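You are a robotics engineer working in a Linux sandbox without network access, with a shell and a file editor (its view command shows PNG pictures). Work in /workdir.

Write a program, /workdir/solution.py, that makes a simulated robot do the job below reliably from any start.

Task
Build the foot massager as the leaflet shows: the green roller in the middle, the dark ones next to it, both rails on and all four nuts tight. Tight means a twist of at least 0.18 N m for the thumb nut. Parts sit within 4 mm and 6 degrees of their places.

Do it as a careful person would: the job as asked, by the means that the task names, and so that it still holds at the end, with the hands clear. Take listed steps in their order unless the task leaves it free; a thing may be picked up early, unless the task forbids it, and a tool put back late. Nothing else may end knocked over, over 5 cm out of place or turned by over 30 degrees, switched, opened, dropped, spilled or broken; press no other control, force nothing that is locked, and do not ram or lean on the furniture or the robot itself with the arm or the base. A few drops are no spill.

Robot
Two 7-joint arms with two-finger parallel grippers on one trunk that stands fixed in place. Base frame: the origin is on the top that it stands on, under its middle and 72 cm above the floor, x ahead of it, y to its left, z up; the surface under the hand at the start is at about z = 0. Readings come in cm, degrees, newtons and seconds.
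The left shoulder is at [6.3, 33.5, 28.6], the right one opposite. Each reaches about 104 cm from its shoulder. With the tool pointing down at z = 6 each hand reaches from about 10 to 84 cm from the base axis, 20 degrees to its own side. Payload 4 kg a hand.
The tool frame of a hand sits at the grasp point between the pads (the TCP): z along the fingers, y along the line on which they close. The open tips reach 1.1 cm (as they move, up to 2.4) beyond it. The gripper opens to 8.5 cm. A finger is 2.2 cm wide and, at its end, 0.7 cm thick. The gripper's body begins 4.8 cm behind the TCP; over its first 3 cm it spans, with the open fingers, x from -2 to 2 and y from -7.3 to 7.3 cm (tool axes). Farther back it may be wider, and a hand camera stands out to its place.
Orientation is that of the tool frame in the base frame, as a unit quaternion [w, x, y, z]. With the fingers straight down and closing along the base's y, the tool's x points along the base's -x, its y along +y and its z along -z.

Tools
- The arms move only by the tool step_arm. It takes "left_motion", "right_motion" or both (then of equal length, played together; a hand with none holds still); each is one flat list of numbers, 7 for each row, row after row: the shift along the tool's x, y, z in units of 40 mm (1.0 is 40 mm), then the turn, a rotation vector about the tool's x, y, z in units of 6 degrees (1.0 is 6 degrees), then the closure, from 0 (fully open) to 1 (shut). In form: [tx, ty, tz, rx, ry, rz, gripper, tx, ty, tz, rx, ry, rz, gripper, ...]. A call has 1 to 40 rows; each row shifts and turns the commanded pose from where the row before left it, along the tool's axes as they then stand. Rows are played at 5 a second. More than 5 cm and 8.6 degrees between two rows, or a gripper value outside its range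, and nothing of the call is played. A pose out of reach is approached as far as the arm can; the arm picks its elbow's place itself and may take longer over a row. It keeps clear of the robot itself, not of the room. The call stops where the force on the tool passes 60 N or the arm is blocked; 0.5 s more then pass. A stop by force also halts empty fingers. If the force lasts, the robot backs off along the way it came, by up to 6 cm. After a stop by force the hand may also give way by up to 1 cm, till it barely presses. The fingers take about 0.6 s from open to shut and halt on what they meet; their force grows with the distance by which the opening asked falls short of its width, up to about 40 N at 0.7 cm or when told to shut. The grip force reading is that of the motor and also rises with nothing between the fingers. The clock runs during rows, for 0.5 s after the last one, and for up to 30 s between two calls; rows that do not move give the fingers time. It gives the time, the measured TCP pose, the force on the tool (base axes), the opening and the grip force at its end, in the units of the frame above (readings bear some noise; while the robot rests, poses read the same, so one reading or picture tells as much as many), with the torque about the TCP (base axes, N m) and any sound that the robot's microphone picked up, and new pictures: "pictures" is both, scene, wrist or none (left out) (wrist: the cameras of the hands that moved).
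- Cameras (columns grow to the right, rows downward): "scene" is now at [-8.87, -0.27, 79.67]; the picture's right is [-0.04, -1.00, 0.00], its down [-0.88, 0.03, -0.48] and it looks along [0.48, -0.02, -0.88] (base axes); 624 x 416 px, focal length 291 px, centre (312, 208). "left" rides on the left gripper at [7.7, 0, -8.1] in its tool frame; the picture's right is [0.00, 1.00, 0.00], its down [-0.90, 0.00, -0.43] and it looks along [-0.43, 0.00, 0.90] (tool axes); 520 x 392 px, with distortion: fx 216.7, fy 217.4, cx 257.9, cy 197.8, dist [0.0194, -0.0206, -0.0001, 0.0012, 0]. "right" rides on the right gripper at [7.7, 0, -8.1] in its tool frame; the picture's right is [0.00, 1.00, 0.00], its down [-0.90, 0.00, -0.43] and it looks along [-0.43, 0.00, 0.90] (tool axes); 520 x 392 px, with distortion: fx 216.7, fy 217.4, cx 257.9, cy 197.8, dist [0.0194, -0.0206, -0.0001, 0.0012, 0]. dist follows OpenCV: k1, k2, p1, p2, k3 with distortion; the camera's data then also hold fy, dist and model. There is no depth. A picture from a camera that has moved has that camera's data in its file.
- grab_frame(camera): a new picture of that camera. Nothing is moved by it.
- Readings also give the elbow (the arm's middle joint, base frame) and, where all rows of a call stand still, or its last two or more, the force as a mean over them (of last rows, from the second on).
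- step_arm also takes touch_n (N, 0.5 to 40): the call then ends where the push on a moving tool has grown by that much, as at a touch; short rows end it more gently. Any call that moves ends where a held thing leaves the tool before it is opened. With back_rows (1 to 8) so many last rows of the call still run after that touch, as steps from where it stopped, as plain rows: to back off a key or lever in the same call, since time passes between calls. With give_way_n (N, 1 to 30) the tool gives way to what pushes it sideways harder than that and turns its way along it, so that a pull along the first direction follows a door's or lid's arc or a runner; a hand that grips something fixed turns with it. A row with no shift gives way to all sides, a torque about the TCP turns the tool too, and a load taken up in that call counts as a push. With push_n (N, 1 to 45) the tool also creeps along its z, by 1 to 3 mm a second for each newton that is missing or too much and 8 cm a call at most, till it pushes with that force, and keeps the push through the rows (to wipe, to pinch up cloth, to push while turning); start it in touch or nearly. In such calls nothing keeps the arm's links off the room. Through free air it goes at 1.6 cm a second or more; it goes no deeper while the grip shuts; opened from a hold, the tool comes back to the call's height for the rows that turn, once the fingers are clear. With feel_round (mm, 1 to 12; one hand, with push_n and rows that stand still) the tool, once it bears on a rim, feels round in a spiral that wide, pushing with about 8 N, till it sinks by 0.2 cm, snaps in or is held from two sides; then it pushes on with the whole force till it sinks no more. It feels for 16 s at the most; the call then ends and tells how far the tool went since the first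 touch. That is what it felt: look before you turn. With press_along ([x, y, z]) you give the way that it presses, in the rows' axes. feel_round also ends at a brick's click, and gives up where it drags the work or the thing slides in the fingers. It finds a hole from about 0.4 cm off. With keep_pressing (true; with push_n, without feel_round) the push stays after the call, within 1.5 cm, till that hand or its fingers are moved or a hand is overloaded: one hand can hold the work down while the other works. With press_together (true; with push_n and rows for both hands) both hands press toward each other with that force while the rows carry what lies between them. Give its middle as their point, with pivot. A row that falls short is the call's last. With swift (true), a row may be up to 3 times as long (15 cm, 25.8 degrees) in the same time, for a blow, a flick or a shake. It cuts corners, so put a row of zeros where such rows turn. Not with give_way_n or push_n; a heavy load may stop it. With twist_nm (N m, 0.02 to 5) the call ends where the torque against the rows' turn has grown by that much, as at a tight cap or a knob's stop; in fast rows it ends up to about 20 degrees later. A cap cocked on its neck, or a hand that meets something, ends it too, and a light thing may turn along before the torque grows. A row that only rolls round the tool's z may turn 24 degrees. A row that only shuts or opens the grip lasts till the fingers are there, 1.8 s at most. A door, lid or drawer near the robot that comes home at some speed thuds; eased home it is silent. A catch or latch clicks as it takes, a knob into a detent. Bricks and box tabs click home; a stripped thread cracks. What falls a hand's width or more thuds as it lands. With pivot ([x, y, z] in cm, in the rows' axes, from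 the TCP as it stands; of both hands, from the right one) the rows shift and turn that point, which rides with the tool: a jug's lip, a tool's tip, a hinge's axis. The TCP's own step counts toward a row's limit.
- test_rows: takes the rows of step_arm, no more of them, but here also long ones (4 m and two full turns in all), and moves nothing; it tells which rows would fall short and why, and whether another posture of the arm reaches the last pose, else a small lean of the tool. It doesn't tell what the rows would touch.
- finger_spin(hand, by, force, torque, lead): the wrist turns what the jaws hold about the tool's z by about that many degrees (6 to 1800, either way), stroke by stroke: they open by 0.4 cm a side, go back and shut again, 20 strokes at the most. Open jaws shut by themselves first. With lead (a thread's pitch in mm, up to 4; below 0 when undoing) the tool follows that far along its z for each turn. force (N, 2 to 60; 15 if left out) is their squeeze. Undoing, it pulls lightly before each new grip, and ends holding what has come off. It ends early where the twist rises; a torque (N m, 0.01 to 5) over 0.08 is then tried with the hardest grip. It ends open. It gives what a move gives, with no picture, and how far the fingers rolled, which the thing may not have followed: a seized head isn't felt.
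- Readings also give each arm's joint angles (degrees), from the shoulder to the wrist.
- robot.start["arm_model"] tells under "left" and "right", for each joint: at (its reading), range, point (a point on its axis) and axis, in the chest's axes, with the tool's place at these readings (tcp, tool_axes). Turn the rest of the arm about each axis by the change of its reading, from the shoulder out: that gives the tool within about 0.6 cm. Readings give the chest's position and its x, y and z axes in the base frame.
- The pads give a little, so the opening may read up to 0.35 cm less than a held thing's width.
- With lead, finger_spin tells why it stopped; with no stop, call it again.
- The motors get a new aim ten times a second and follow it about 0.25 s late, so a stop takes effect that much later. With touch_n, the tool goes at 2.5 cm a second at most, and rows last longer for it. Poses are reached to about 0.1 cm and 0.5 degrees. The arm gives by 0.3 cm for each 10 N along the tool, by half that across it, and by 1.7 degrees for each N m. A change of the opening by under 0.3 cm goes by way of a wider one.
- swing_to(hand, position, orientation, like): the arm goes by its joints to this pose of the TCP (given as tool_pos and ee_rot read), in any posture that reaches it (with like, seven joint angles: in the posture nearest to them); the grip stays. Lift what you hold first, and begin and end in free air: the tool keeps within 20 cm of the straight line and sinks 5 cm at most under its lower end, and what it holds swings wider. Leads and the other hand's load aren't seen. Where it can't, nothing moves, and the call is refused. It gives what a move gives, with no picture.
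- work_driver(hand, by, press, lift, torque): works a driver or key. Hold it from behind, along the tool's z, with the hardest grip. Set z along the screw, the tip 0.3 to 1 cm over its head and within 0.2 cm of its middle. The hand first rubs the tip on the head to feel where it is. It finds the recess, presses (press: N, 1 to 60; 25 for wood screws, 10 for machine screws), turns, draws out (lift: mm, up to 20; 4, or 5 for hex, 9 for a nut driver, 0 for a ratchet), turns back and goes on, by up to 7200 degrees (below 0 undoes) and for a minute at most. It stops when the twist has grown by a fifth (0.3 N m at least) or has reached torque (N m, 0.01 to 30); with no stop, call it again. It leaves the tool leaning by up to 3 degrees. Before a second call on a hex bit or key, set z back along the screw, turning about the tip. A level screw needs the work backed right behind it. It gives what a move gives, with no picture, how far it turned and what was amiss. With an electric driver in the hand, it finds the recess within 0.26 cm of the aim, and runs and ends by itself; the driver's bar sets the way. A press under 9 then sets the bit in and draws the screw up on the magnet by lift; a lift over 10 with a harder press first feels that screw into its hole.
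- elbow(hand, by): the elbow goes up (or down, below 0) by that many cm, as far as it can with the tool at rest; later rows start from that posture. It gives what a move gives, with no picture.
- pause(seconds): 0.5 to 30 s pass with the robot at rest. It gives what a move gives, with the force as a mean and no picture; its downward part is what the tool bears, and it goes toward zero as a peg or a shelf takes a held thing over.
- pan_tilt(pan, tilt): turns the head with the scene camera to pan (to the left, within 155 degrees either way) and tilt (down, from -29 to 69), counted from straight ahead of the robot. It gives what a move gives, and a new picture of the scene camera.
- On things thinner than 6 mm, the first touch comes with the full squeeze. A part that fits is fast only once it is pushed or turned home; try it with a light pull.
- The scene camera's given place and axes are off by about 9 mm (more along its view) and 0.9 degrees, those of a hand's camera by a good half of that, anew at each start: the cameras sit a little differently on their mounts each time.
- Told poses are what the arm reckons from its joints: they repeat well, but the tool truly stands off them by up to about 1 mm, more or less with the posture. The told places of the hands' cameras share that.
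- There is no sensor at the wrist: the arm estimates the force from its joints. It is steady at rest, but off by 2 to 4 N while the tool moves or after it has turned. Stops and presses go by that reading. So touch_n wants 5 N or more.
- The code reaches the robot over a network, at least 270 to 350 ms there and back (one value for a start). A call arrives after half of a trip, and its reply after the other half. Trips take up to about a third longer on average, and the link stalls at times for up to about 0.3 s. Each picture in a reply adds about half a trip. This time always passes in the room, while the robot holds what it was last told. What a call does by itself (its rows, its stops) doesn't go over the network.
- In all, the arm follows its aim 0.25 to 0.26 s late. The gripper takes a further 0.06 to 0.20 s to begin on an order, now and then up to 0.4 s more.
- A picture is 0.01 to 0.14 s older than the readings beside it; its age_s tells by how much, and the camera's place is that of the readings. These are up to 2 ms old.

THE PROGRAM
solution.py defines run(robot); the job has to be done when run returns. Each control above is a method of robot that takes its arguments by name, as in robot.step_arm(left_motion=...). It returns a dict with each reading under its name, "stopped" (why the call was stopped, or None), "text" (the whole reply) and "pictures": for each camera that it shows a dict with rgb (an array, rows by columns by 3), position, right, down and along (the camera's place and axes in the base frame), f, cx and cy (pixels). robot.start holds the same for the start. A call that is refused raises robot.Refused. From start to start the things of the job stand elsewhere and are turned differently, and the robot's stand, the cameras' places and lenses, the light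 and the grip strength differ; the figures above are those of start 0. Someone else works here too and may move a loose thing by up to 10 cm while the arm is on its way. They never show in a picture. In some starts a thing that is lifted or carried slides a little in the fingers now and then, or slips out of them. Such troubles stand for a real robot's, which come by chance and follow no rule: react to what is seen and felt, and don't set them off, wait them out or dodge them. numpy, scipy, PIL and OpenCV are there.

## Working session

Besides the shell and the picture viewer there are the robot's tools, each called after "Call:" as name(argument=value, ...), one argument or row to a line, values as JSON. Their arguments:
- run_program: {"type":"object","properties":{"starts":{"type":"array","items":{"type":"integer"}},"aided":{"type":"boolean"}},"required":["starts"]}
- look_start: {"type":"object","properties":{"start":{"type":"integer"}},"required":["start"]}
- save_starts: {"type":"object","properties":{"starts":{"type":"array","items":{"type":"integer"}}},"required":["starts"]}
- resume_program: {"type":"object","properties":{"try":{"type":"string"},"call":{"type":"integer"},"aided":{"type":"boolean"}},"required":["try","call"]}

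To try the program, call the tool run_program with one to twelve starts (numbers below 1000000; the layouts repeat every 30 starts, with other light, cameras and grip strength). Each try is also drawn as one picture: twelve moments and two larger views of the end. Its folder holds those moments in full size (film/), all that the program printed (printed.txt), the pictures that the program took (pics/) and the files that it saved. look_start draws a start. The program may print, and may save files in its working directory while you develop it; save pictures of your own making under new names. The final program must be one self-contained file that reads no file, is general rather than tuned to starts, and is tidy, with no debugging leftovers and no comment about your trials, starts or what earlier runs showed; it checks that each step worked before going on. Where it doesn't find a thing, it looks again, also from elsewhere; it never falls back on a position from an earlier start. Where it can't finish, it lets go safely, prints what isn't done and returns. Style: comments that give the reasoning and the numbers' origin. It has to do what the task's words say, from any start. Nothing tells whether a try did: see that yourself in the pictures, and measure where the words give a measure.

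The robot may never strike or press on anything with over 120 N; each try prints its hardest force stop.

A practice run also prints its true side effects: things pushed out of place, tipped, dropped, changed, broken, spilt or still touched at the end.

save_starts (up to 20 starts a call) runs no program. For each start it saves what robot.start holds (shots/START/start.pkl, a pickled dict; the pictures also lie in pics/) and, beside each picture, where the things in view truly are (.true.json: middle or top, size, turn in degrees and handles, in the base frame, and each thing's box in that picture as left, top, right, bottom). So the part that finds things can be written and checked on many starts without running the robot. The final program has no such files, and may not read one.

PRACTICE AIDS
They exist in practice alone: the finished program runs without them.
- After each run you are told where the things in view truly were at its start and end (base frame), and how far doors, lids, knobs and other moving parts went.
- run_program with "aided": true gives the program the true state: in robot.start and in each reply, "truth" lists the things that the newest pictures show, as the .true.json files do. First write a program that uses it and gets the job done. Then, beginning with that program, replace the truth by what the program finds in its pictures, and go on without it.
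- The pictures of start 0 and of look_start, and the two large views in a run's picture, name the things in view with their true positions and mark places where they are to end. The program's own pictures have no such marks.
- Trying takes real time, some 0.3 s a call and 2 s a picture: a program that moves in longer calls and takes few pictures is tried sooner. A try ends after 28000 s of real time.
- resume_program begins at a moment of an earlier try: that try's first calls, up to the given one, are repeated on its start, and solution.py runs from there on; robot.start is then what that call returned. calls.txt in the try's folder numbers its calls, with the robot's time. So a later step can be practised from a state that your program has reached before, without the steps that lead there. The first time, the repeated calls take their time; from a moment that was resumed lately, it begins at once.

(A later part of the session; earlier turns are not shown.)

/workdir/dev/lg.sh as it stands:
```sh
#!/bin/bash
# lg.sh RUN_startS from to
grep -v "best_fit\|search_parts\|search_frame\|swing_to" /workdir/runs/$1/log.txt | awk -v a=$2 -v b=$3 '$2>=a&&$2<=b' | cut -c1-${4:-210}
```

Call:
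run_program(
  starts=[210,211,212,214,215,216,217,218,220,222,223,226],
)

```text
start 210: the program ran to its end; ended at 1665 s after 357 calls; force stops 0; side effects: none; picture: runs/032_start210/film.png
truly, at the start (base frame, cm): massager frame middle [36.3, 3.3, 3.5], turned -86.0 degrees; ribbed roller middle [40.0, 39.4, 2.9], turned -90.0 degrees; toothed roller middle [40.0, 33.2, 2.9], turned -90.0 degrees; ribbed roller middle [40.0, 27.0, 2.9], turned -90.0 degrees; cover rail middle [36.0, 46.5, 2.2], turned 0.0 degrees; toothed roller middle [40.0, -17.0, 2.9], turned -90.0 degrees; jade roller middle [40.0, -23.2, 2.9], turned -90.0 degrees; cover rail middle [34.5, -40.5, 1.5], turned -22.0 degrees; thumb nut middle [26.0, 28.0, 1.4], turned -90.0 degrees; thumb nut middle [26.0, 36.0, 1.4], turned -90.0 degrees; thumb nut middle [26.0, -18.0, 1.4], turned -90.0 degrees; thumb nut middle [26.8, -23.6, 1.4], turned -132.0 degrees; rechargeable battery middle [64.2, 20.5, 31.5], turned 90.0 degrees; coat buttons drawer middle [67.7, 18.8, 37.0], slid to 0.0 (shut 0.0, open 9.0); flat batteries drawer middle [67.7, 18.8, 30.4], slid to 0.0 (shut 0.0, open 9.0); hose washers drawer middle [67.7, 0.4, 37.0], slid to 0.0 (shut 0.0, open 9.0)
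truly, at the end (base frame, cm): massager frame middle [33.3, -2.2, 3.9], turned -50.0 degrees; ribbed roller middle [29.7, 2.1, 4.3], turned -50.0 degrees; toothed roller middle [26.1, 6.4, 4.2], turned -49.0 degrees; ribbed roller middle [37.0, -6.4, 4.6], turned -50.0 degrees; cover rail middle [39.0, 2.7, 5.6], turned -50.0 degrees; toothed roller middle [40.6, -10.6, 4.8], turned -50.0 degrees; jade roller middle [33.3, -2.1, 4.5], turned -50.0 degrees; cover rail middle [27.7, -6.9, 5.9], turned 130.0 degrees; thumb nut middle [33.1, -13.2, 7.5], turned -138.0 degrees; thumb nut middle [22.3, -0.4, 7.6], turned 177.0 degrees; thumb nut middle [33.5, 9.1, 6.7], turned -2.0 degrees; thumb nut middle [44.4, -3.7, 7.1], turned -157.0 degrees; flat batteries drawer middle [67.7, 18.8, 30.4], slid to 0.0 (shut 0.0, open 9.0); green roller tray middle [36.0, 36.4, 1.6], turned -90.0 degrees; green spares tray middle [36.0, -26.6, 1.6], turned -90.0 degrees; coat buttons drawer middle [67.7, 18.8, 37.0], slid to 0.0 (shut 0.0, open 9.0)
truly, parts that move: coat buttons drawer slides from 0 (shut) to 90 (open) mm: 0 at the start, 0 to 0 on the way, 0 at the end; flat batteries drawer slides from 0 (shut) to 90 (open) mm: 0 at the start, 0 to 0 on the way, 0 at the end; hose washers drawer slides from 0 (shut) to 90 (open) mm: 0 at the start, 0 to 0 on the way, 0 at the end; spare pegs drawer slides from 0 (shut) to 90 (open) mm: 0 at the start, 0 to 0 on the way, 0 at the end; odds and ends drawer slides from 0 (shut) to 90 (open) mm: 0 at the start, 0 to 0 on the way, 0 at the end; spare batteries drawer slides from 0 (shut) to 90 (open) mm: 0 at the start, 0 to 0 on the way, 0 at the end; rubber bands drawer slides from 0 (shut) to 90 (open) mm: 0 at the start, 0 to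 0 on the way, 0 at the end; tap washers drawer slides from 0 (shut) to 90 (open) mm: 0 at the start, 0 to 0 on the way, 0 at the end
1179 Trying again: the nut slipped out of the fingers.
1254 Trying again: the nut slipped out of the fingers.
1309 Trying again: the nut slipped out of the fingers.
1338 Trying again: the nut slipped out of the fingers.
1393 Trying again: the nut slipped out of the fingers.
1433 Trying again: the nut is not where it seemed to be.
1526 Trying again: the nut slipped out of the fingers.
1571 Trying again: the nut slipped out of the fingers.
1618 Trying again: the nut slipped out of the fingers.
1646 Trying again: the nut is not where it seemed to be.
1665 Not done: put on and tighten a nut.

start 211: the program ran to its end; ended at 1435 s after 273 calls; force stops 0; side effects: none; picture: runs/032_start211/film.png
truly, at the start (base frame, cm): massager frame middle [28.1, -0.1, 3.5], turned -88.0 degrees; ribbed roller middle [35.0, 34.4, 2.9], turned -90.0 degrees; toothed roller middle [35.0, 28.2, 2.9], turned -90.0 degrees; ribbed roller middle [35.0, 22.0, 2.9], turned -90.0 degrees; cover rail middle [31.0, 41.5, 2.2], turned 0.0 degrees; toothed roller middle [35.0, -22.0, 2.9], turned -90.0 degrees; jade roller middle [35.0, -28.2, 2.9], turned -90.0 degrees; cover rail middle [37.6, -44.0, 1.5], turned -113.0 degrees; thumb nut middle [21.0, 23.0, 1.4], turned -90.0 degrees; thumb nut middle [21.0, 31.0, 1.4], turned -90.0 degrees; thumb nut middle [19.6, -16.8, 1.1], turned 124.0 degrees; thumb nut middle [19.9, -36.0, 1.4], turned -16.0 degrees; flat batteries drawer middle [62.7, 13.8, 30.4], slid to 0.0 (shut 0.0, open 9.0); coat buttons drawer middle [62.7, 13.8, 37.0], slid to 0.0 (shut 0.0, open 9.0);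 rubber bands drawer middle [62.7, -4.6, 30.4], slid to 0.0 (shut 0.0, open 9.0); hose washers drawer middle [62.7, -4.6, 37.0], slid to 0.0 (shut 0.0, open 9.0)
truly, at the end (base frame, cm): massager frame middle [28.0, 0.0, 3.5], turned -88.0 degrees; ribbed roller middle [27.9, 5.6, 4.0], turned -88.0 degrees; toothed roller middle [27.8, 11.2, 4.0], turned -88.0 degrees; ribbed roller middle [28.3, -5.6, 4.0], turned -88.0 degrees; cover rail middle [35.5, 0.3, 5.2], turned -88.0 degrees; toothed roller middle [28.4, -11.2, 4.0], turned -88.0 degrees; jade roller middle [28.1, 0.1, 4.0], turned -88.0 degrees; cover rail middle [20.7, -0.1, 5.2], turned 92.0 degrees; thumb nut middle [35.7, -8.1, 6.6], turned -175.0 degrees; thumb nut middle [35.2, 8.6, 6.6], turned 108.0 degrees; thumb nut middle [20.4, 8.2, 6.6], turned 154.0 degrees; thumb nut middle [20.9, -8.6, 6.6], turned -67.0 degrees; flat batteries drawer middle [62.7, 13.8, 30.4], slid to 0.0 (shut 0.0, open 9.0); coat buttons drawer middle [62.7, 13.8, 37.0], slid to 0.0 (shut 0.0, open 9.0); odds and ends drawer middle [62.7, -13.8, 30.4], slid to 0.0 (shut 0.0, open 9.0); spare batteries drawer middle [62.7, -13.8, 37.0], slid to 0.0 (shut 0.0, open 9.0)
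truly, parts that move: flat batteries drawer slides from 0 (shut) to 90 (open) mm: 0 at the start, 0 to 0 on the way, 0 at the end; coat buttons drawer slides from 0 (shut) to 90 (open) mm: 0 at the start, 0 to 0 on the way, 0 at the end; rubber bands drawer slides from 0 (shut) to 90 (open) mm: 0 at the start, 0 to 0 on the way, 0 at the end; hose washers drawer slides from 0 (shut) to 90 (open) mm: 0 at the start, 0 to 0 on the way, 0 at the end; odds and ends drawer slides from 0 (shut) to 90 (open) mm: 0 at the start, 0 to 0 on the way, 0 at the end; spare batteries drawer slides from 0 (shut) to 90 (open) mm: 0 at the start, 0 to 0 on the way, 0 at the end; spare pegs drawer slides from 0 (shut) to 90 (open) mm: 0 at the start, 0 to 0 on the way, 0 at the end; tap washers drawer slides from 0 (shut) to 90 (open) mm: 0 at the start, 0 to 0 on the way, 0 at the end
1435 The foot massager is built.

start 212: the program ran to its end; ended at 1434 s after 279 calls; force stops 0; side effects: none; picture: runs/032_start212/film.png
truly, at the start (base frame, cm): massager frame middle [28.5, -10.0, 3.5], turned -90.0 degrees; ribbed roller middle [35.0, 24.4, 2.9], turned -90.0 degrees; toothed roller middle [35.0, 18.2, 2.9], turned -90.0 degrees; ribbed roller middle [35.0, 12.0, 2.9], turned -90.0 degrees; cover rail middle [31.0, 31.5, 2.2], turned 0.0 degrees; toothed roller middle [35.0, -32.0, 2.9], turned -90.0 degrees; jade roller middle [43.9, -42.4, 2.7], turned -45.0 degrees; cover rail middle [31.0, -51.5, 2.2], turned 0.0 degrees; thumb nut middle [21.0, 13.0, 1.4], turned -90.0 degrees; thumb nut middle [21.0, 21.0, 1.4], turned -90.0 degrees; thumb nut middle [24.8, -26.8, 0.9], turned -72.0 degrees; thumb nut middle [24.3, -44.3, 1.4], turned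 -176.0 degrees; flat batteries drawer middle [62.7, 3.8, 30.4], slid to 0.0 (shut 0.0, open 9.0); coat buttons drawer middle [62.7, 3.8, 37.0], slid to 0.0 (shut 0.0, open 9.0); odds and ends drawer middle [62.7, -23.8, 30.4], slid to 0.0 (shut 0.0, open 9.0); spare batteries drawer middle [62.7, -23.8, 37.0], slid to 0.0 (shut 0.0, open 9.0)
truly, at the end (base frame, cm): massager frame middle [28.4, -10.0, 3.5], turned -90.0 degrees; ribbed roller middle [28.5, -4.4, 4.0], turned -90.0 degrees; toothed roller middle [28.5, 1.2, 4.0], turned -90.0 degrees; ribbed roller middle [28.5, -15.6, 4.0], turned -90.0 degrees; cover rail middle [35.9, -10.0, 5.2], turned -90.0 degrees; toothed roller middle [28.5, -21.1, 4.0], turned -90.0 degrees; jade roller middle [28.5, -10.0, 4.0], turned -90.0 degrees; cover rail middle [21.0, -9.9, 5.2], turned 90.0 degrees; thumb nut middle [35.8, -1.6, 6.6], turned -44.0 degrees; thumb nut middle [35.8, -18.4, 6.6], turned -66.0 degrees; thumb nut middle [21.0, -1.6, 6.6], turned 0.0 degrees; thumb nut middle [21.0, -18.4, 6.6], turned 178.0 degrees; odds and ends drawer middle [62.7, -23.8, 30.4], slid to 0.0 (shut 0.0, open 9.0); flat batteries drawer middle [62.7, 3.8, 30.4], slid to 0.0 (shut 0.0, open 9.0); spare batteries drawer middle [62.7, -23.8, 37.0], slid to 0.0 (shut 0.0, open 9.0); coat buttons drawer middle [62.7, 3.8, 37.0], slid to 0.0 (shut 0.0, open 9.0)
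truly, parts that move: flat batteries drawer slides from 0 (shut) to 90 (open) mm: 0 at the start, 0 to 0 on the way, 0 at the end; coat buttons drawer slides from 0 (shut) to 90 (open) mm: 0 at the start, 0 to 0 on the way, 0 at the end; odds and ends drawer slides from 0 (shut) to 90 (open) mm: 0 at the start, 0 to 0 on the way, 0 at the end; spare batteries drawer slides from 0 (shut) to 90 (open) mm: 0 at the start, 0 to 0 on the way, 0 at the end; rubber bands drawer slides from 0 (shut) to 90 (open) mm: 0 at the start, 0 to 0 on the way, 0 at the end; hose washers drawer slides from 0 (shut) to 90 (open) mm: 0 at the start, 0 to 0 on the way, 0 at the end; spare pegs drawer slides from 0 (shut) to 90 (open) mm: 0 at the start, 0 to 0 on the way, 0 at the end
929 Trying again: the fingers did not close on the nut as they should.
1434 The foot massager is built.

start 214: the program ran to its end; ended at 1375 s after 266 calls; force stops 0; side effects: none; picture: runs/032_start214/film.png
truly, at the start (base frame, cm): massager frame middle [32.5, -2.3, 3.5], turned -84.0 degrees; ribbed roller middle [35.0, 34.4, 2.9], turned -90.0 degrees; toothed roller middle [35.0, 28.2, 2.9], turned -90.0 degrees; ribbed roller middle [35.0, 22.0, 2.9], turned -90.0 degrees; cover rail middle [31.0, 41.5, 2.2], turned 0.0 degrees; toothed roller middle [35.0, -22.0, 2.9], turned -90.0 degrees; jade roller middle [38.1, -34.2, 2.2], turned -93.0 degrees; cover rail middle [35.8, -42.6, 1.4], turned -26.0 degrees; thumb nut middle [7.2, 8.1, 0.9], turned -147.0 degrees; thumb nut middle [21.0, 31.0, 1.4], turned -90.0 degrees; thumb nut middle [19.4, -25.2, 1.4], turned -137.0 degrees; thumb nut middle [20.0, -33.3, 1.4], turned 27.0 degrees; flat batteries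 drawer middle [62.7, 13.8, 30.4], slid to 0.0 (shut 0.0, open 9.0); coat buttons drawer middle [62.7, 13.8, 37.0], slid to 0.0 (shut 0.0, open 9.0); spare pegs drawer middle [62.7, 4.6, 30.4], slid to 0.0 (shut 0.0, open 9.0); foot massager leaflet middle [57.0, 6.5, 13.3], turned -89.0 degrees
truly, at the end (base frame, cm): massager frame middle [32.5, -2.4, 3.5], turned -84.0 degrees; ribbed roller middle [32.0, 3.2, 4.0], turned -84.0 degrees; toothed roller middle [31.5, 8.8, 4.0], turned -84.0 degrees; ribbed roller middle [33.1, -7.9, 4.0], turned -84.0 degrees; cover rail middle [40.0, -1.7, 5.2], turned -84.0 degrees; toothed roller middle [33.7, -13.5, 4.0], turned -84.0 degrees; jade roller middle [32.6, -2.3, 4.0], turned -84.0 degrees; cover rail middle [25.1, -3.1, 5.2], turned 96.0 degrees; thumb nut middle [26.0, -11.5, 6.6], turned 139.0 degrees; thumb nut middle [39.0, 6.7, 6.6], turned 114.0 degrees; thumb nut middle [24.3, 5.3, 6.6], turned -175.0 degrees; thumb nut middle [40.7, -10.0, 6.6], turned 128.0 degrees; flat batteries drawer middle [62.7, 13.8, 30.4], slid to 0.0 (shut 0.0, open 9.0); coat buttons drawer middle [62.7, 13.8, 37.0], slid to 0.0 (shut 0.0, open 9.0); odds and ends drawer middle [62.7, -13.8, 30.4], slid to 0.0 (shut 0.0, open 9.0); spare batteries drawer middle [62.7, -13.8, 37.0], slid to 0.0 (shut 0.0, open 9.0)
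truly, parts that move: flat batteries drawer slides from 0 (shut) to 90 (open) mm: 0 at the start, 0 to 0 on the way, 0 at the end; coat buttons drawer slides from 0 (shut) to 90 (open) mm: 0 at the start, 0 to 0 on the way, 0 at the end; spare pegs drawer slides from 0 (shut) to 90 (open) mm: 0 at the start, 0 to 0 on the way, 0 at the end; rubber bands drawer slides from 0 (shut) to 90 (open) mm: 0 at the start, 0 to 0 on the way, 0 at the end; hose washers drawer slides from 0 (shut) to 90 (open) mm: 0 at the start, 0 to 0 on the way, 0 at the end; odds and ends drawer slides from 0 (shut) to 90 (open) mm: 0 at the start, 0 to 0 on the way, 0 at the end; spare batteries drawer slides from 0 (shut) to 90 (open) mm: 0 at the start, 0 to 0 on the way, 0 at the end
1375 The foot massager is built.

start 215: the program ran to its end; ended at 1409 s after 277 calls; force stops 0; side effects: none; picture: runs/032_start215/film.png
truly, at the start (base frame, cm): massager frame middle [32.1, 9.6, 3.5], turned -95.0 degrees; ribbed roller middle [35.0, 44.4, 2.9], turned -90.0 degrees; toothed roller middle [35.0, 38.2, 2.9], turned -90.0 degrees; ribbed roller middle [35.0, 32.0, 2.9], turned -90.0 degrees; cover rail middle [31.0, 51.5, 2.2], turned 0.0 degrees; toothed roller middle [35.0, -12.0, 2.9], turned -90.0 degrees; jade roller middle [35.0, -18.2, 2.9], turned -90.0 degrees; cover rail middle [26.8, -36.1, 1.4], turned 89.0 degrees; thumb nut middle [21.0, 33.0, 1.4], turned -90.0 degrees; thumb nut middle [21.0, 41.0, 1.4], turned -90.0 degrees; thumb nut middle [12.8, -2.5, 0.9], turned -21.0 degrees; thumb nut middle [23.6, -19.6, 1.4], turned 75.0 degrees; rubber bands drawer middle [62.7, 5.4, 30.4], slid to 0.0 (shut 0.0, open 9.0); odds and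 ends drawer middle [62.7, -3.8, 30.4], slid to 0.0 (shut 0.0, open 9.0); hose washers drawer middle [62.7, 5.4, 37.0], slid to 0.0 (shut 0.0, open 9.0); flat batteries drawer middle [62.7, 23.8, 30.4], slid to 0.0 (shut 0.0, open 9.0)
truly, at the end (base frame, cm): massager frame middle [32.1, 9.6, 3.5], turned -95.0 degrees; ribbed roller middle [31.6, 4.0, 4.0], turned -95.0 degrees; toothed roller middle [33.2, 20.7, 4.0], turned -95.0 degrees; ribbed roller middle [32.7, 15.1, 4.0], turned -95.0 degrees; cover rail middle [39.6, 8.9, 5.2], turned -95.0 degrees; toothed roller middle [31.1, -1.6, 4.0], turned -95.0 degrees; jade roller middle [32.2, 9.6, 4.0], turned -95.0 degrees; cover rail middle [24.7, 10.2, 5.2], turned -95.0 degrees; thumb nut middle [24.0, 1.9, 6.6], turned -118.0 degrees; thumb nut middle [25.5, 18.6, 6.6], turned -138.0 degrees; thumb nut middle [40.2, 17.2, 6.6], turned -42.0 degrees; thumb nut middle [38.7, 0.5, 6.6], turned 24.0 degrees; flat batteries drawer middle [62.7, 23.8, 30.4], slid to 0.0 (shut 0.0, open 9.0); odds and ends drawer middle [62.7, -3.8, 30.4], slid to 0.0 (shut 0.0, open 9.0); coat buttons drawer middle [62.7, 23.8, 37.0], slid to 0.0 (shut 0.0, open 9.0); spare batteries drawer middle [62.7, -3.8, 37.0], slid to 0.0 (shut 0.0, open 9.0)
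truly, parts that move: rubber bands drawer slides from 0 (shut) to 90 (open) mm: 0 at the start, 0 to 0 on the way, 0 at the end; odds and ends drawer slides from 0 (shut) to 90 (open) mm: 0 at the start, 0 to 0 on the way, 0 at the end; hose washers drawer slides from 0 (shut) to 90 (open) mm: 0 at the start, 0 to 0 on the way, 0 at the end; flat batteries drawer slides from 0 (shut) to 90 (open) mm: 0 at the start, 0 to 0 on the way, 0 at the end; coat buttons drawer slides from 0 (shut) to 90 (open) mm: 0 at the start, 0 to 0 on the way, 0 at the end; spare pegs drawer slides from 0 (shut) to 90 (open) mm: 0 at the start, 0 to 0 on the way, 0 at the end; tap washers drawer slides from 0 (shut) to 90 (open) mm: 0 at the start, 0 to 0 on the way, 0 at the end; spare batteries drawer slides from 0 (shut) to 90 (open) mm: 0 at the start, 0 to 0 on the way, 0 at the end
1408 The foot massager is built.

start 216: the program ran to its end; ended at 1430 s after 300 calls; force stops 0; side effects: none; picture: runs/032_start216/film.png
truly, at the start (base frame, cm): massager frame middle [32.5, -12.3, 3.5], turned -85.0 degrees; ribbed roller middle [40.0, 24.4, 2.9], turned -90.0 degrees; toothed roller middle [40.0, 18.2, 2.9], turned -90.0 degrees; ribbed roller middle [40.0, 12.0, 2.9], turned -90.0 degrees; cover rail middle [36.0, 31.5, 2.2], turned 0.0 degrees; toothed roller middle [40.0, -32.0, 2.9], turned -90.0 degrees; jade roller middle [40.0, -38.2, 2.9], turned -90.0 degrees; cover rail middle [37.0, -57.9, 1.0], turned -167.0 degrees; thumb nut middle [23.6, 11.0, 1.4], turned 49.0 degrees; thumb nut middle [26.0, 21.0, 1.4], turned -90.0 degrees; thumb nut middle [24.2, -36.0, 1.4], turned 163.0 degrees; thumb nut middle [34.1, -43.5, 1.4],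 turned -164.0 degrees; odds and ends drawer middle [67.7, -23.8, 30.4], slid to 0.0 (shut 0.0, open 9.0); spare batteries drawer middle [67.7, -23.8, 37.0], slid to 0.0 (shut 0.0, open 9.0); rubber bands drawer middle [67.7, -14.6, 30.4], slid to 0.0 (shut 0.0, open 9.0); hose washers drawer middle [67.7, -14.6, 37.0], slid to 0.0 (shut 0.0, open 9.0)
truly, at the end (base frame, cm): massager frame middle [32.4, -12.2, 3.5], turned -85.0 degrees; ribbed roller middle [32.0, -6.6, 4.0], turned -85.0 degrees; toothed roller middle [31.5, -1.0, 4.0], turned -85.0 degrees; ribbed roller middle [32.9, -17.7, 4.0], turned -85.0 degrees; cover rail middle [39.8, -11.6, 5.2], turned -85.0 degrees; toothed roller middle [33.4, -23.3, 4.0], turned -85.0 degrees; jade roller middle [32.4, -12.1, 4.0], turned -85.0 degrees; cover rail middle [25.1, -12.7, 5.2], turned 95.0 degrees; thumb nut middle [24.3, -4.4, 6.6], turned 122.0 degrees; thumb nut middle [39.0, -3.2, 6.6], turned -83.0 degrees; thumb nut middle [25.7, -21.2, 6.6], turned 134.0 degrees; thumb nut middle [40.5, -19.9, 6.6], turned -150.0 degrees; green roller tray middle [36.0, 21.5, 1.6], turned -90.0 degrees; green spares tray middle [36.0, -41.5, 1.6], turned -90.0 degrees; flat batteries drawer middle [67.7, 3.8, 30.4], slid to 0.0 (shut 0.0, open 9.0); odds and ends drawer middle [67.7, -23.8, 30.4], slid to 0.0 (shut 0.0, open 9.0)
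truly, parts that move: odds and ends drawer slides from 0 (shut) to 90 (open) mm: 0 at the start, 0 to 0 on the way, 0 at the end; spare batteries drawer slides from 0 (shut) to 90 (open) mm: 0 at the start, 0 to 0 on the way, 0 at the end; rubber bands drawer slides from 0 (shut) to 90 (open) mm: 0 at the start, 0 to 0 on the way, 0 at the end; hose washers drawer slides from 0 (shut) to 90 (open) mm: 0 at the start, 0 to 0 on the way, 0 at the end; flat batteries drawer slides from 0 (shut) to 90 (open) mm: 0 at the start, 0 to 0 on the way, 0 at the end; coat buttons drawer slides from 0 (shut) to 90 (open) mm: 0 at the start, 0 to 0 on the way, 0 at the end; spare pegs drawer slides from 0 (shut) to 90 (open) mm: 0 at the start, 0 to 0 on the way, 0 at the end
1429 The foot massager is built.

start 217: the program ran to its end; ended at 1598 s after 328 calls; force stops 0; side effects: none; picture: runs/032_start217/film.png
truly, at the start (base frame, cm): massager frame middle [32.8, -0.2, 3.5], turned -89.0 degrees; ribbed roller middle [40.0, 34.4, 2.9], turned -90.0 degrees; toothed roller middle [40.0, 28.2, 2.9], turned -90.0 degrees; ribbed roller middle [40.0, 22.0, 2.9], turned -90.0 degrees; cover rail middle [36.0, 41.5, 2.2], turned 0.0 degrees; toothed roller middle [39.4, -16.9, 1.7], turned -90.0 degrees; jade roller middle [40.0, -28.2, 2.9], turned -90.0 degrees; cover rail middle [31.7, -48.3, 1.1], turned 17.0 degrees; thumb nut middle [26.0, 23.0, 1.4], turned -90.0 degrees; thumb nut middle [26.0, 31.0, 1.4], turned -90.0 degrees; thumb nut middle [28.6, -25.9, 1.4], turned 32.0 degrees; thumb nut middle [24.7, -37.9, 1.4], turned 91.0 degrees; coat buttons drawer middle [67.7, 13.8, 37.0], slid to 0.0 (shut 0.0, open 9.0); flat batteries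 drawer middle [67.7, 13.8, 30.4], slid to 0.0 (shut 0.0, open 9.0); hose washers drawer middle [67.7, -4.6, 37.0], slid to 0.0 (shut 0.0, open 9.0); rubber bands drawer middle [67.7, -4.6, 30.4], slid to 0.0 (shut 0.0, open 9.0)
truly, at the end (base frame, cm): massager frame middle [32.8, -0.2, 3.5], turned -89.0 degrees; ribbed roller middle [32.8, 5.4, 4.0], turned -89.0 degrees; toothed roller middle [32.6, 11.0, 4.0], turned -89.0 degrees; ribbed roller middle [33.0, -5.8, 4.0], turned -89.0 degrees; cover rail middle [40.3, 0.0, 5.2], turned -89.0 degrees; toothed roller middle [33.1, -11.4, 4.0], turned -89.0 degrees; jade roller middle [32.9, -0.2, 4.0], turned -89.0 degrees; cover rail middle [25.5, -0.4, 5.2], turned 91.0 degrees; thumb nut middle [40.0, 8.4, 6.6], turned -90.0 degrees; thumb nut middle [25.2, 8.0, 6.6], turned -110.0 degrees; thumb nut middle [40.4, -8.4, 6.6], turned 3.0 degrees; thumb nut middle [25.6, -8.8, 6.6], turned 134.0 degrees; green roller tray middle [36.0, 31.5, 1.6], turned -90.0 degrees; green spares tray middle [36.0, -31.5, 1.6], turned -90.0 degrees; flat batteries drawer middle [67.7, 13.8, 30.4], slid to 0.0 (shut 0.0, open 9.0); odds and ends drawer middle [67.7, -13.8, 30.4], slid to 0.0 (shut 0.0, open 9.0)
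truly, parts that move: coat buttons drawer slides from 0 (shut) to 90 (open) mm: 0 at the start, 0 to 0 on the way, 0 at the end; flat batteries drawer slides from 0 (shut) to 90 (open) mm: 0 at the start, 0 to 0 on the way, 0 at the end; hose washers drawer slides from 0 (shut) to 90 (open) mm: 0 at the start, 0 to 0 on the way, 0 at the end; rubber bands drawer slides from 0 (shut) to 90 (open) mm: 0 at the start, 0 to 0 on the way, 0 at the end; spare pegs drawer slides from 0 (shut) to 90 (open) mm: 0 at the start, 0 to 0 on the way, 0 at the end; odds and ends drawer slides from 0 (shut) to 90 (open) mm: 0 at the start, 0 to 0 on the way, 0 at the end
299 Trying again: the toothed roller does not go into its slot.
507 Trying again: the rail slipped out of the fingers.
544 Trying again: the fingers did not close on the rail as they should.
1598 The foot massager is built.

start 218: the program ran to its end; ended at 1374 s after 263 calls; force stops 0; side effects: none; picture: runs/032_start218/film.png
truly, at the start (base frame, cm): massager frame middle [33.5, -5.0, 3.5], turned -90.0 degrees; ribbed roller middle [40.0, 29.4, 2.9], turned -90.0 degrees; toothed roller middle [40.0, 23.2, 2.9], turned -90.0 degrees; ribbed roller middle [40.0, 17.0, 2.9], turned -90.0 degrees; cover rail middle [36.0, 36.5, 2.2], turned 0.0 degrees; toothed roller middle [35.4, -20.6, 1.7], turned 89.0 degrees; jade roller middle [37.0, -35.5, 2.2], turned 118.0 degrees; cover rail middle [36.7, -51.8, 1.4], turned 157.0 degrees; thumb nut middle [26.0, 18.0, 1.4], turned -90.0 degrees; thumb nut middle [26.0, 26.0, 1.4], turned -90.0 degrees; thumb nut middle [25.9, -31.5, 1.4], turned -179.0 degrees; thumb nut middle [23.5, -37.5, 1.4], turned -162.0 degrees; coat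 buttons drawer middle [67.7, 8.8, 37.0], slid to 0.0 (shut 0.0, open 9.0); odds and ends drawer middle [67.7, -18.8, 30.4], slid to 0.0 (shut 0.0, open 9.0); flat batteries drawer middle [67.7, 8.8, 30.4], slid to 0.0 (shut 0.0, open 9.0); spare batteries drawer middle [67.7, -18.8, 37.0], slid to 0.0 (shut 0.0, open 9.0)
truly, at the end (base frame, cm): massager frame middle [33.4, -5.0, 3.5], turned -90.0 degrees; ribbed roller middle [33.5, 0.6, 4.0], turned -90.0 degrees; toothed roller middle [33.4, 6.2, 4.0], turned -90.0 degrees; ribbed roller middle [33.6, -10.6, 4.0], turned -90.0 degrees; cover rail middle [26.0, -5.0, 5.2], turned -90.0 degrees; toothed roller middle [33.6, -16.2, 4.0], turned 90.0 degrees; jade roller middle [33.5, -5.0, 4.0], turned 90.0 degrees; cover rail middle [40.9, -5.0, 5.2], turned -90.0 degrees; thumb nut middle [40.8, 3.5, 6.6], turned -67.0 degrees; thumb nut middle [40.9, -13.3, 6.6], turned 179.0 degrees; thumb nut middle [26.0, 3.3, 6.6], turned -135.0 degrees; thumb nut middle [26.1, -13.5, 6.6], turned 179.0 degrees; green roller tray middle [36.0, 26.5, 1.6], turned -90.0 degrees; green spares tray middle [36.0, -36.5, 1.6], turned -90.0 degrees; odds and ends drawer middle [67.7, -18.8, 30.4], slid to 0.0 (shut 0.0, open 9.0); flat batteries drawer middle [67.7, 8.8, 30.4], slid to 0.0 (shut 0.0, open 9.0)
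truly, parts that move: coat buttons drawer slides from 0 (shut) to 90 (open) mm: 0 at the start, 0 to 0 on the way, 0 at the end; odds and ends drawer slides from 0 (shut) to 90 (open) mm: 0 at the start, 0 to 0 on the way, 0 at the end; flat batteries drawer slides from 0 (shut) to 90 (open) mm: 0 at the start, 0 to 0 on the way, 0 at the end; spare batteries drawer slides from 0 (shut) to 90 (open) mm: 0 at the start, 0 to 0 on the way, 0 at the end; rubber bands drawer slides from 0 (shut) to 90 (open) mm: 0 at the start, 0 to 0 on the way, 0 at the end; spare pegs drawer slides from 0 (shut) to 90 (open) mm: 0 at the start, 0 to 0 on the way, 0 at the end
1374 The foot massager is built.

start 220: the program ran to its end; ended at 1423 s after 286 calls; force stops 0; side effects: none; picture: runs/032_start220/film.png
truly, at the start (base frame, cm): massager frame middle [27.1, -1.6, 3.5], turned -103.0 degrees; ribbed roller middle [35.0, 34.4, 2.9], turned -90.0 degrees; toothed roller middle [35.0, 28.2, 2.9], turned -90.0 degrees; ribbed roller middle [35.0, 22.0, 2.9], turned -90.0 degrees; cover rail middle [31.0, 41.5, 2.2], turned 0.0 degrees; toothed roller middle [35.0, -22.0, 2.9], turned -90.0 degrees; jade roller middle [35.0, -28.2, 2.9], turned -90.0 degrees; cover rail middle [28.7, -50.9, 1.1], turned 34.0 degrees; thumb nut middle [21.0, 23.0, 1.4], turned -90.0 degrees; thumb nut middle [21.0, 31.0, 1.4], turned -90.0 degrees; thumb nut middle [21.0, -23.0, 1.4], turned -90.0 degrees; thumb nut middle [24.6, -35.3, 1.4], turned 13.0 degrees; hose washers drawer middle [62.7, -4.6, 37.0], slid to 0.0 (shut 0.0, open 9.0); spare batteries drawer middle [62.7, -13.8, 37.0], slid to 0.0 (shut 0.0, open 9.0); rubber bands drawer middle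 [62.7, -4.6, 30.4], slid to 0.0 (shut 0.0, open 9.0); odds and ends drawer middle [62.7, -13.8, 30.4], slid to 0.0 (shut 0.0, open 9.0)
truly, at the end (base frame, cm): massager frame middle [27.1, -1.6, 3.5], turned -103.0 degrees; ribbed roller middle [28.4, 3.9, 4.0], turned -103.0 degrees; toothed roller middle [29.6, 9.3, 4.0], turned -103.0 degrees; ribbed roller middle [26.0, -7.1, 4.0], turned -103.0 degrees; cover rail middle [34.4, -3.2, 5.2], turned -103.0 degrees; toothed roller middle [24.8, -12.5, 4.0], turned -103.0 degrees; jade roller middle [27.2, -1.6, 4.0], turned -103.0 degrees; cover rail middle [19.9, 0.0, 5.2], turned 78.0 degrees; thumb nut middle [32.5, -11.4, 6.6], turned 168.0 degrees; thumb nut middle [21.7, 8.2, 6.6], turned -105.0 degrees; thumb nut middle [36.2, 5.0, 6.6], turned -55.0 degrees; thumb nut middle [18.1, -8.2, 6.6], turned -16.0 degrees; flat batteries drawer middle [62.7, 13.8, 30.4], slid to 0.0 (shut 0.0, open 9.0); coat buttons drawer middle [62.7, 13.8, 37.0], slid to 0.0 (shut 0.0, open 9.0); odds and ends drawer middle [62.7, -13.8, 30.4], slid to 0.0 (shut 0.0, open 9.0); spare batteries drawer middle [62.7, -13.8, 37.0], slid to 0.0 (shut 0.0, open 9.0)
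truly, parts that move: hose washers drawer slides from 0 (shut) to 90 (open) mm: 0 at the start, 0 to 0 on the way, 0 at the end; spare batteries drawer slides from 0 (shut) to 90 (open) mm: 0 at the start, 0 to 0 on the way, 0 at the end; rubber bands drawer slides from 0 (shut) to 90 (open) mm: 0 at the start, 0 to 0 on the way, 0 at the end; odds and ends drawer slides from 0 (shut) to 90 (open) mm: 0 at the start, 0 to 0 on the way, 0 at the end; flat batteries drawer slides from 0 (shut) to 90 (open) mm: 0 at the start, 0 to 0 on the way, 0 at the end; coat buttons drawer slides from 0 (shut) to 90 (open) mm: 0 at the start, 0 to 0 on the way, 0 at the end; spare pegs drawer slides from 0 (shut) to 90 (open) mm: 0 at the start, 0 to 0 on the way, 0 at the end
213 Trying again: the toothed slipped out of the fingers.
1422 The foot massager is built.

start 222: the program ran to its end; ended at 1767 s after 359 calls; force stops 0; side effects: none; picture: runs/032_start222/film.png
truly, at the start (base frame, cm): massager frame middle [31.4, -6.4, 3.5], turned -80.0 degrees; ribbed roller middle [35.0, 29.4, 2.9], turned -90.0 degrees; toothed roller middle [35.0, 23.2, 2.9], turned -90.0 degrees; ribbed roller middle [35.0, 17.0, 2.9], turned -90.0 degrees; cover rail middle [31.0, 36.5, 2.2], turned 0.0 degrees; toothed roller middle [35.0, -27.0, 2.9], turned -90.0 degrees; jade roller middle [35.0, -33.2, 2.9], turned -90.0 degrees; cover rail middle [35.0, -52.0, 1.4], turned 66.0 degrees; thumb nut middle [21.0, 18.0, 1.4], turned -90.0 degrees; thumb nut middle [21.0, 26.0, 1.4], turned -90.0 degrees; thumb nut middle [23.7, -30.6, 1.4], turned -74.0 degrees; thumb nut middle [23.5, -36.8, 1.4], turned -171.0 degrees; odds and ends drawer middle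 [62.7, -18.8, 30.4], slid to 0.0 (shut 0.0, open 9.0); rubber bands drawer middle [62.7, -9.6, 30.4], slid to 0.0 (shut 0.0, open 9.0); hose washers drawer middle [62.7, -9.6, 37.0], slid to 0.0 (shut 0.0, open 9.0); flat batteries drawer middle [62.7, 8.8, 30.4], slid to 0.0 (shut 0.0, open 9.0)
truly, at the end (base frame, cm): massager frame middle [31.4, -6.5, 3.5], turned -80.0 degrees; ribbed roller middle [30.4, -1.0, 4.0], turned -80.0 degrees; toothed roller middle [29.4, 4.5, 4.0], turned -80.0 degrees; ribbed roller middle [32.4, -12.0, 4.0], turned -80.0 degrees; cover rail middle [24.1, -7.9, 5.2], turned -80.0 degrees; toothed roller middle [33.4, -17.5, 4.0], turned -80.0 degrees; jade roller middle [31.4, -6.5, 4.0], turned -80.0 degrees; cover rail middle [38.7, -5.2, 5.2], turned -80.0 degrees; thumb nut middle [40.1, -13.5, 6.6], turned -166.0 degrees; thumb nut middle [22.6, 0.4, 6.6], turned -80.0 degrees; thumb nut middle [37.1, 3.1, 6.6], turned -59.0 degrees; thumb nut middle [25.6, -16.1, 6.6], turned -21.0 degrees; flat batteries drawer middle [62.7, 8.8, 30.4], slid to 0.0 (shut 0.0, open 9.0); coat buttons drawer middle [62.7, 8.8, 37.0], slid to 0.0 (shut 0.0, open 9.0); odds and ends drawer middle [62.7, -18.8, 30.4], slid to 0.0 (shut 0.0, open 9.0); green roller tray middle [31.0, 26.5, 1.6], turned -90.0 degrees
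truly, parts that move: odds and ends drawer slides from 0 (shut) to 90 (open) mm: 0 at the start, 0 to 0 on the way, 0 at the end; rubber bands drawer slides from 0 (shut) to 90 (open) mm: 0 at the start, 0 to 0 on the way, 0 at the end; hose washers drawer slides from 0 (shut) to 90 (open) mm: 0 at the start, 0 to 0 on the way, 0 at the end; flat batteries drawer slides from 0 (shut) to 90 (open) mm: 0 at the start, 0 to 0 on the way, 0 at the end; coat buttons drawer slides from 0 (shut) to 90 (open) mm: 0 at the start, 0 to 0 on the way, 0 at the end; spare pegs drawer slides from 0 (shut) to 90 (open) mm: 0 at the start, 0 to 0 on the way, 0 at the end
1012 Trying again: the nut slipped out of the fingers.
1066 Trying again: there is no room for the fingers round the nut.
1418 Trying again: there is no room for the fingers round the nut.
1766 The foot massager is built.

start 223: the program ran to its end; ended at 1445 s after 272 calls; force stops 0; side effects: none; picture: runs/032_start223/film.png
truly, at the start (base frame, cm): massager frame middle [31.0, 4.9, 3.5], turned -97.0 degrees; ribbed roller middle [35.0, 39.4, 2.9], turned -90.0 degrees; toothed roller middle [35.0, 33.2, 2.9], turned -90.0 degrees; ribbed roller middle [35.0, 27.0, 2.9], turned -90.0 degrees; cover rail middle [31.0, 46.5, 2.2], turned 0.0 degrees; toothed roller middle [35.0, -17.0, 2.9], turned -90.0 degrees; jade roller middle [35.0, -23.2, 2.9], turned -90.0 degrees; cover rail middle [35.1, -41.2, 1.5], turned 34.0 degrees; thumb nut middle [21.0, 28.0, 1.4], turned -90.0 degrees; thumb nut middle [21.0, 36.0, 1.4], turned -90.0 degrees; thumb nut middle [21.1, -15.5, 1.4], turned 0.0 degrees; thumb nut middle [31.6, -29.3, 1.4], turned -18.0 degrees; flat batteries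 drawer middle [62.7, 18.8, 30.4], slid to 0.0 (shut 0.0, open 9.0); odds and ends drawer middle [62.7, -8.8, 30.4], slid to 0.0 (shut 0.0, open 9.0); rubber bands drawer middle [62.7, 0.4, 30.4], slid to 0.0 (shut 0.0, open 9.0); spare batteries drawer middle [62.7, -8.8, 37.0], slid to 0.0 (shut 0.0, open 9.0)
truly, at the end (base frame, cm): massager frame middle [30.9, 4.8, 3.5], turned -97.0 degrees; ribbed roller middle [31.6, 10.4, 4.0], turned -97.0 degrees; toothed roller middle [32.3, 15.9, 4.0], turned -97.0 degrees; ribbed roller middle [30.3, -0.7, 4.0], turned -97.0 degrees; cover rail middle [38.3, 3.9, 5.2], turned -97.0 degrees; toothed roller middle [29.6, -6.3, 4.0], turned -97.0 degrees; jade roller middle [31.0, 4.8, 4.0], turned -97.0 degrees; cover rail middle [23.5, 5.7, 5.2], turned -97.0 degrees; thumb nut middle [24.6, 14.1, 6.6], turned -97.0 degrees; thumb nut middle [22.6, -2.6, 6.6], turned -143.0 degrees; thumb nut middle [39.3, 12.3, 6.6], turned 61.0 degrees; thumb nut middle [37.3, -4.4, 6.6], turned -60.0 degrees; odds and ends drawer middle [62.7, -8.8, 30.4], slid to 0.0 (shut 0.0, open 9.0); flat batteries drawer middle [62.7, 18.8, 30.4], slid to 0.0 (shut 0.0, open 9.0); spare batteries drawer middle [62.7, -8.8, 37.0], slid to 0.0 (shut 0.0, open 9.0); coat buttons drawer middle [62.7, 18.8, 37.0], slid to 0.0 (shut 0.0, open 9.0)
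truly, parts that move: flat batteries drawer slides from 0 (shut) to 90 (open) mm: 0 at the start, 0 to 0 on the way, 0 at the end; odds and ends drawer slides from 0 (shut) to 90 (open) mm: 0 at the start, 0 to 0 on the way, 0 at the end; rubber bands drawer slides from 0 (shut) to 90 (open) mm: 0 at the start, 0 to 0 on the way, 0 at the end; spare batteries drawer slides from 0 (shut) to 90 (open) mm: 0 at the start, 0 to 0 on the way, 0 at the end; coat buttons drawer slides from 0 (shut) to 90 (open) mm: 0 at the start, 0 to 0 on the way, 0 at the end; spare pegs drawer slides from 0 (shut) to 90 (open) mm: 0 at the start, 0 to 0 on the way, 0 at the end
1445 The foot massager is built.

start 226: the program ran to its end; ended at 1392 s after 269 calls; force stops 0; side effects: none; picture: runs/032_start226/film.png
truly, at the start (base frame, cm): massager frame middle [29.2, -0.5, 3.5], turned -96.0 degrees; ribbed roller middle [35.0, 34.4, 2.9], turned -90.0 degrees; toothed roller middle [35.0, 28.2, 2.9], turned -90.0 degrees; ribbed roller middle [35.0, 22.0, 2.9], turned -90.0 degrees; cover rail middle [31.0, 41.5, 2.2], turned 0.0 degrees; toothed roller middle [35.0, -22.0, 2.9], turned -90.0 degrees; jade roller middle [35.0, -28.2, 2.9], turned -90.0 degrees; cover rail middle [40.5, -42.1, 2.0], turned 43.0 degrees; thumb nut middle [21.0, 23.0, 1.4], turned -90.0 degrees; thumb nut middle [21.0, 31.0, 1.4], turned -90.0 degrees; thumb nut middle [21.2, -25.1, 1.4], turned -123.0 degrees; thumb nut middle [23.1, -38.1, 1.4], turned 164.0 degrees; hose washers drawer middle [62.7, -4.6, 37.0], slid to 0.0 (shut 0.0, open 9.0); rubber bands drawer middle [62.7, -4.6, 30.4], slid to 0.0 (shut 0.0, open 9.0); spare batteries drawer middle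 [62.7, -13.8, 37.0], slid to 0.0 (shut 0.0, open 9.0); odds and ends drawer middle [62.7, -13.8, 30.4], slid to 0.0 (shut 0.0, open 9.0)
truly, at the end (base frame, cm): massager frame middle [29.1, -0.6, 3.5], turned -96.0 degrees; ribbed roller middle [29.8, 4.9, 4.0], turned -96.0 degrees; toothed roller middle [30.3, 10.5, 4.0], turned -96.0 degrees; ribbed roller middle [28.7, -6.2, 4.0], turned -96.0 degrees; cover rail middle [36.6, -1.4, 5.2], turned -96.0 degrees; toothed roller middle [28.1, -11.7, 4.0], turned -96.0 degrees; jade roller middle [29.2, -0.6, 4.0], turned -96.0 degrees; cover rail middle [21.8, 0.1, 5.2], turned 84.0 degrees; thumb nut middle [35.7, -9.7, 6.6], turned 174.0 degrees; thumb nut middle [22.6, 8.5, 6.6], turned -98.0 degrees; thumb nut middle [37.3, 7.0, 6.6], turned -74.0 degrees; thumb nut middle [21.0, -8.2, 6.6], turned 151.0 degrees; flat batteries drawer middle [62.7, 13.8, 30.4], slid to 0.0 (shut 0.0, open 9.0); coat buttons drawer middle [62.7, 13.8, 37.0], slid to 0.0 (shut 0.0, open 9.0); odds and ends drawer middle [62.7, -13.8, 30.4], slid to 0.0 (shut 0.0, open 9.0); spare batteries drawer middle [62.7, -13.8, 37.0], slid to 0.0 (shut 0.0, open 9.0)
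truly, parts that move: hose washers drawer slides from 0 (shut) to 90 (open) mm: 0 at the start, 0 to 0 on the way, 0 at the end; rubber bands drawer slides from 0 (shut) to 90 (open) mm: 0 at the start, 0 to 0 on the way, 0 at the end; spare batteries drawer slides from 0 (shut) to 90 (open) mm: 0 at the start, 0 to 0 on the way, 0 at the end; odds and ends drawer slides from 0 (shut) to 90 (open) mm: 0 at the start, 0 to 0 on the way, 0 at the end; flat batteries drawer slides from 0 (shut) to 90 (open) mm: 0 at the start, 0 to 0 on the way, 0 at the end; coat buttons drawer slides from 0 (shut) to 90 (open) mm: 0 at the start, 0 to 0 on the way, 0 at the end; spare pegs drawer slides from 0 (shut) to 90 (open) mm: 0 at the start, 0 to 0 on the way, 0 at the end
1391 The foot massager is built.
```

```bash
cd /workdir; grep -c leant runs/032*/log.txt | grep -v ":0"; python dev/wr.py 032 | cut -c1-70; dev/lg.sh 032_start210 1100 1345 215 | grep -v "best_fit\|CALL finger" | head -75
```

```text
032_start210 ('51.25', '4.75') [(12.3, 190, 7), (12.7, 194, 7), (12.9,
032_start211 ('47.00', '-1.50') [(10.0, 224, 7), (10.0, 225, 7), (10.0
032_start212 ('46.00', '-10.00') [(10.1, 229, 7), (10.6, 238, 7), (11.
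032_start214 ('47.25', '6.50') [(13.2, 97, 7), (13.9, 143, 7), (14.1, 
032_start215 ('46.75', '11.50') [(9.0, 208, 7), (9.4, 200, 7), (9.4, 2
032_start216 ('52.25', '-11.00') [(16.4, 233, 7), (16.9, 230, 7), (16.
032_start217 ('51.25', '0.00') [(13.4, 76, 7), (13.5, 77, 7), (13.7, 7
032_start218 ('51.25', '-5.00') [(13.9, 157, 7), (14.7, 166, 7), (15.0
032_start220 ('46.00', '0.00') [(13.8, 75, 7), (13.8, 286, 7), (13.9, 
032_start222 ('46.00', '-5.00') [(10.7, 346, 7), (12.2, 102, 7), (12.5
032_start223 ('47.25', '6.00') [(14.0, 98, 7), (14.5, 161, 7), (14.5, 
032_start226 ('46.00', '0.00') [(13.9, 137, 7), (13.9, 156, 7), (14.0,
 233 1149.4    set_fingers [ right 0] -> None 0.0
 234 1151.8    feel [ right 0.30] -> 0.85 <29.47 -5.61 9.02 f-17.2 l0> at <29.49 -5.64 9.87 f-17.2 l0>
 235 1153.5   nut_height [ right [1 -1]] -> -0.05 
 235 1153.5  STATE
 235 1153.5  > mount_nut [] real 1903 cpu 103
 235 1153.5   plan [ nut [[-1 -1]] [left right]] -> 3.2 left <26.42 35.86 3.40 f0.0 l13> grip[ 0.4  0.   2.1 -0.  12.   0. ] w4.0 gap0.70 
 238 1162.8   fit_loose [nut [v68 v69]] -> <26.05 35.89 1.42 h-0.0 s0.0> 
 238 1162.8   plan [ nut [[-1 -1]] [left]] -> 3.2 left <26.49 35.89 3.48 f0.0 l12> grip[ 0.4  0.   2.1 -0.  12.   0. ] w4.0 gap0.80 
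 240 1175.9   feel [ left] -> 0.00 <26.49 35.89 3.48 f0.0 l12> at <26.46 35.94 3.47 f-0.1 l12>
 241 1177.3   set_fingers [ left 0] -> None 2.58
 242 1179.0  PRINT Trying again: the nut slipped out of the fingers.
 242 1179.0  > clear_up [] real 1937 cpu 113
 243 1180.4   set_fingers [ left 3] -> None 3.0
 244 1182.4  STATE
 244 1182.4  > mount_nut [] real 1940 cpu 113
 244 1182.4   > survey [ nut] real 1940 cpu 113
 246 1192.2   plan [ nut [[-1 -1]] [left right]] -> 4.1 right <25.88 35.85 3.43 f75.0 l2> grip[0.  0.  2.1 0.  0.  0. ] w4.0 gap0.88 
 249 1207.1   fit_loose [nut [v74 v75]] -> <25.93 35.84 1.37 h-0.0 s0.0> 
 249 1207.1   plan [ nut [[-1 -1]] [right]] -> 5.8 right <25.88 35.63 3.46 f75.0 l6> grip[-0.2  0.   2.1 -0.  -6.   0. ] w4.0 gap0.86 
 251 1212.8   feel [ right] -> 0.00 <25.88 35.63 3.46 f75.0 l6> at <25.86 35.65 3.39 f75.1 l6>
 252 1214.2   set_fingers [ right 0] -> None 2.39
 253 1215.9   > skirt_frame [ right [-1 -1]] real 1978 cpu 124
 253 1215.9   > gauge_nut [ right [-1 -1]] real 1978 cpu 124
 254 1220.2    see_load [ right v76] -> None in tool [-0.01  0.09  2.06  0.21 -6.79  0.12] 
 254 1220.2    fit_frame [ [v76] [0.25 0.25 0.06 0.15 0.15 0.60]] -> [<36.29 3.15 0.00 h-86.0 s0.0> 0.85] 
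 256 1224.2    feel [ right 0.25] -> 0.79 <28.40 6.61 7.85 f4.1 l7> at <28.45 6.57 8.64 f4.0 l7>
 256 1224.2    height_over [ right] -> -0.01 
 258 1227.4   see_load [ right v77] -> None in tool [ 0.19  0.07  2.08  0.2  -6.95  0.12] 
 258 1227.4   fit_frame [ [v77] [0.25 0.25 0.06 0.15 0.15 0.60]] -> [<36.28 3.21 -0.01 h-86.0 s0.0> 0.87] 
 260 1230.7   feel [ right 0.25] -> 1.47 <27.87 11.12 8.73 f4.1 l7> at <27.84 11.13 10.20 f4.0 l7>
 260 1230.7   height_over [ right] -> 1.57 
 261 1233.6   CALL step_arm {'push_n': 8, 'feel_round': 3, 'press_along': [-0.12572220059387335, -0.004413517573506098, 0.9920556683676891], 'pictures': 'none'} stopped in row 2 (right hand): it sank and bears again
 261 1233.6   height_over [ right] -> 0.98 
 263 1236.2   see_load [ right v78] -> None in tool [ 0.22  0.09  2.08  0.21 -7.14  0.12] 
 263 1236.2   fit_frame [ [v78] [0.25 0.25 0.06 0.15 0.15 0.60]] -> [<36.11 3.08 -0.02 h-85.2 s0.0> 0.86] 
 265 1240.0   feel [ right 0.25] -> 0.90 <27.70 10.90 8.72 f4.9 l7> at <27.73 10.86 9.62 f4.9 l7>
 265 1240.0   height_over [ right] -> 1.00 
 266 1249.0   CALL step_arm {'push_n': 8, 'feel_round': 3, 'press_along': [-0.12762187060604785, -0.005504253195647007, 0.991807623150665], 'pictures': 'none'} stopped in row 2 (right hand): it sank and bears again,
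 266 1249.0   height_over [ right] -> 0.90 
 268 1251.7   see_load [ right v79] -> None in tool [ 0.24  0.08  2.08  0.21 -7.84  0.11] 
 268 1251.7   fit_frame [ [v79] [0.25 0.25 0.06 0.15 0.15 0.60]] -> [<35.42 3.46 0.03 h-84.5 s0.0> 0.51] 
 269 1253.9   CALL step_arm {'pictures': 'wrist'} stopped in row 5 (right hand): the held thing left the tool; the commanded pose is now the measured one {'stopped in row 5 (right hand)': 'the held thing left the to
 269 1253.9  PRINT Trying again: the nut slipped out of the fingers.
 269 1253.9  > clear_up [] real 2049 cpu 126
 269 1253.9  STATE
 269 1253.9  > mount_nut [] real 2049 cpu 126
 269 1253.9   > survey [ nut] real 2049 cpu 126
 271 1264.9   plan [ nut [[-1 -1]] [left right]] -> 20.5 left <22.75 11.62 7.53 f-45.0 l2> grip[0.  0.  2.1 0.  0.  0. ] w4.0 gap-0.25 
 274 1287.4   fit_loose [nut [v85 v86]] -> <23.99 10.35 7.06 h0.0 s7.5> 
 274 1287.4   plan [ nut [[-1 -1]] [left]] -> 2.4 left <24.02 10.08 9.15 f-45.0 l7> grip[0.  0.  2.1 0.  0.  0. ] w4.0 gap0.79 
 275 1295.6   fit_loose [nut [v85 v86 v87]] -> <23.98 10.40 7.08 h0.7 s10.5> 
 275 1295.6   plan [ nut [[-1 -1]] [left]] -> 2.5 left <24.02 10.02 9.15 f-44.4 l10> grip[0.  0.  2.1 0.  0.  0. ] w4.0 gap0.71 
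 277 1305.8   feel [ left] -> 0.00 <24.02 10.02 9.15 f-44.4 l10> at <24.00 10.06 9.16 f-44.4 l11>
 278 1307.1   set_fingers [ left 0] -> None 2.51
 279 1308.8   CALL step_arm {'pictures': 'none'} stopped in row 4 (left hand): the held thing left the tool; the commanded pose is now the measured one {'stopped in row 4 (left hand)': 'the held thing left the tool;
 279 1308.8  PRINT Trying again: the nut slipped out of the fingers.
 279 1308.8  > clear_up [] real 2118 cpu 158
 280 1310.4   set_fingers [ left 3] -> None 3.0
 281 1312.4  STATE
 281 1312.4  > mount_nut [] real 2120 cpu 158
 281 1312.4   > survey [ nut] real 2120 cpu 158
 282 1315.7   plan [ nut [[-1 -1]] [left right]] -> 2.4 right <23.75 10.09 8.85 f75.0 l2> grip[0.  0.  2.1 0.  0.  0. ] w4.0 gap0.51 
 284 1328.9   fit_loose [nut [v90 v91]] -> <24.18 10.37 7.28 h0.0 s0.0> 
 284 1328.9   plan [ nut [[-1 -1]] [right]] -> 2.3 right <24.18 10.37 9.39 f75.0 l0> grip[0.  0.  2.1 0.  0.  0. ] w4.0 gap0.85 
 286 1334.2   feel [ right] -> 0.00 <24.18 10.37 9.39 f75.0 l0> at <24.25 10.37 9.31 f75.0 l0>
 287 1335.7   set_fingers [ right 0] -> None 2.55
 288 1337.6   CALL step_arm {'pictures': 'none'} stopped in row 4 (right hand): the held thing left the tool; the commanded pose is now the measured one {'stopped in row 4 (right hand)': 'the held thing left the too
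 288 1337.6  PRINT Trying again: the nut slipped out of the fingers.
 288 1337.6  > clear_up [] real 2151 cpu 166
 289 1339.1   set_fingers [ right 3] -> None 3.0
 290 1341.0  STATE
 290 1341.0  > mount_nut [] real 2153 cpu 166
 290 1341.0   > survey [ nut] real 2153 cpu 166
```

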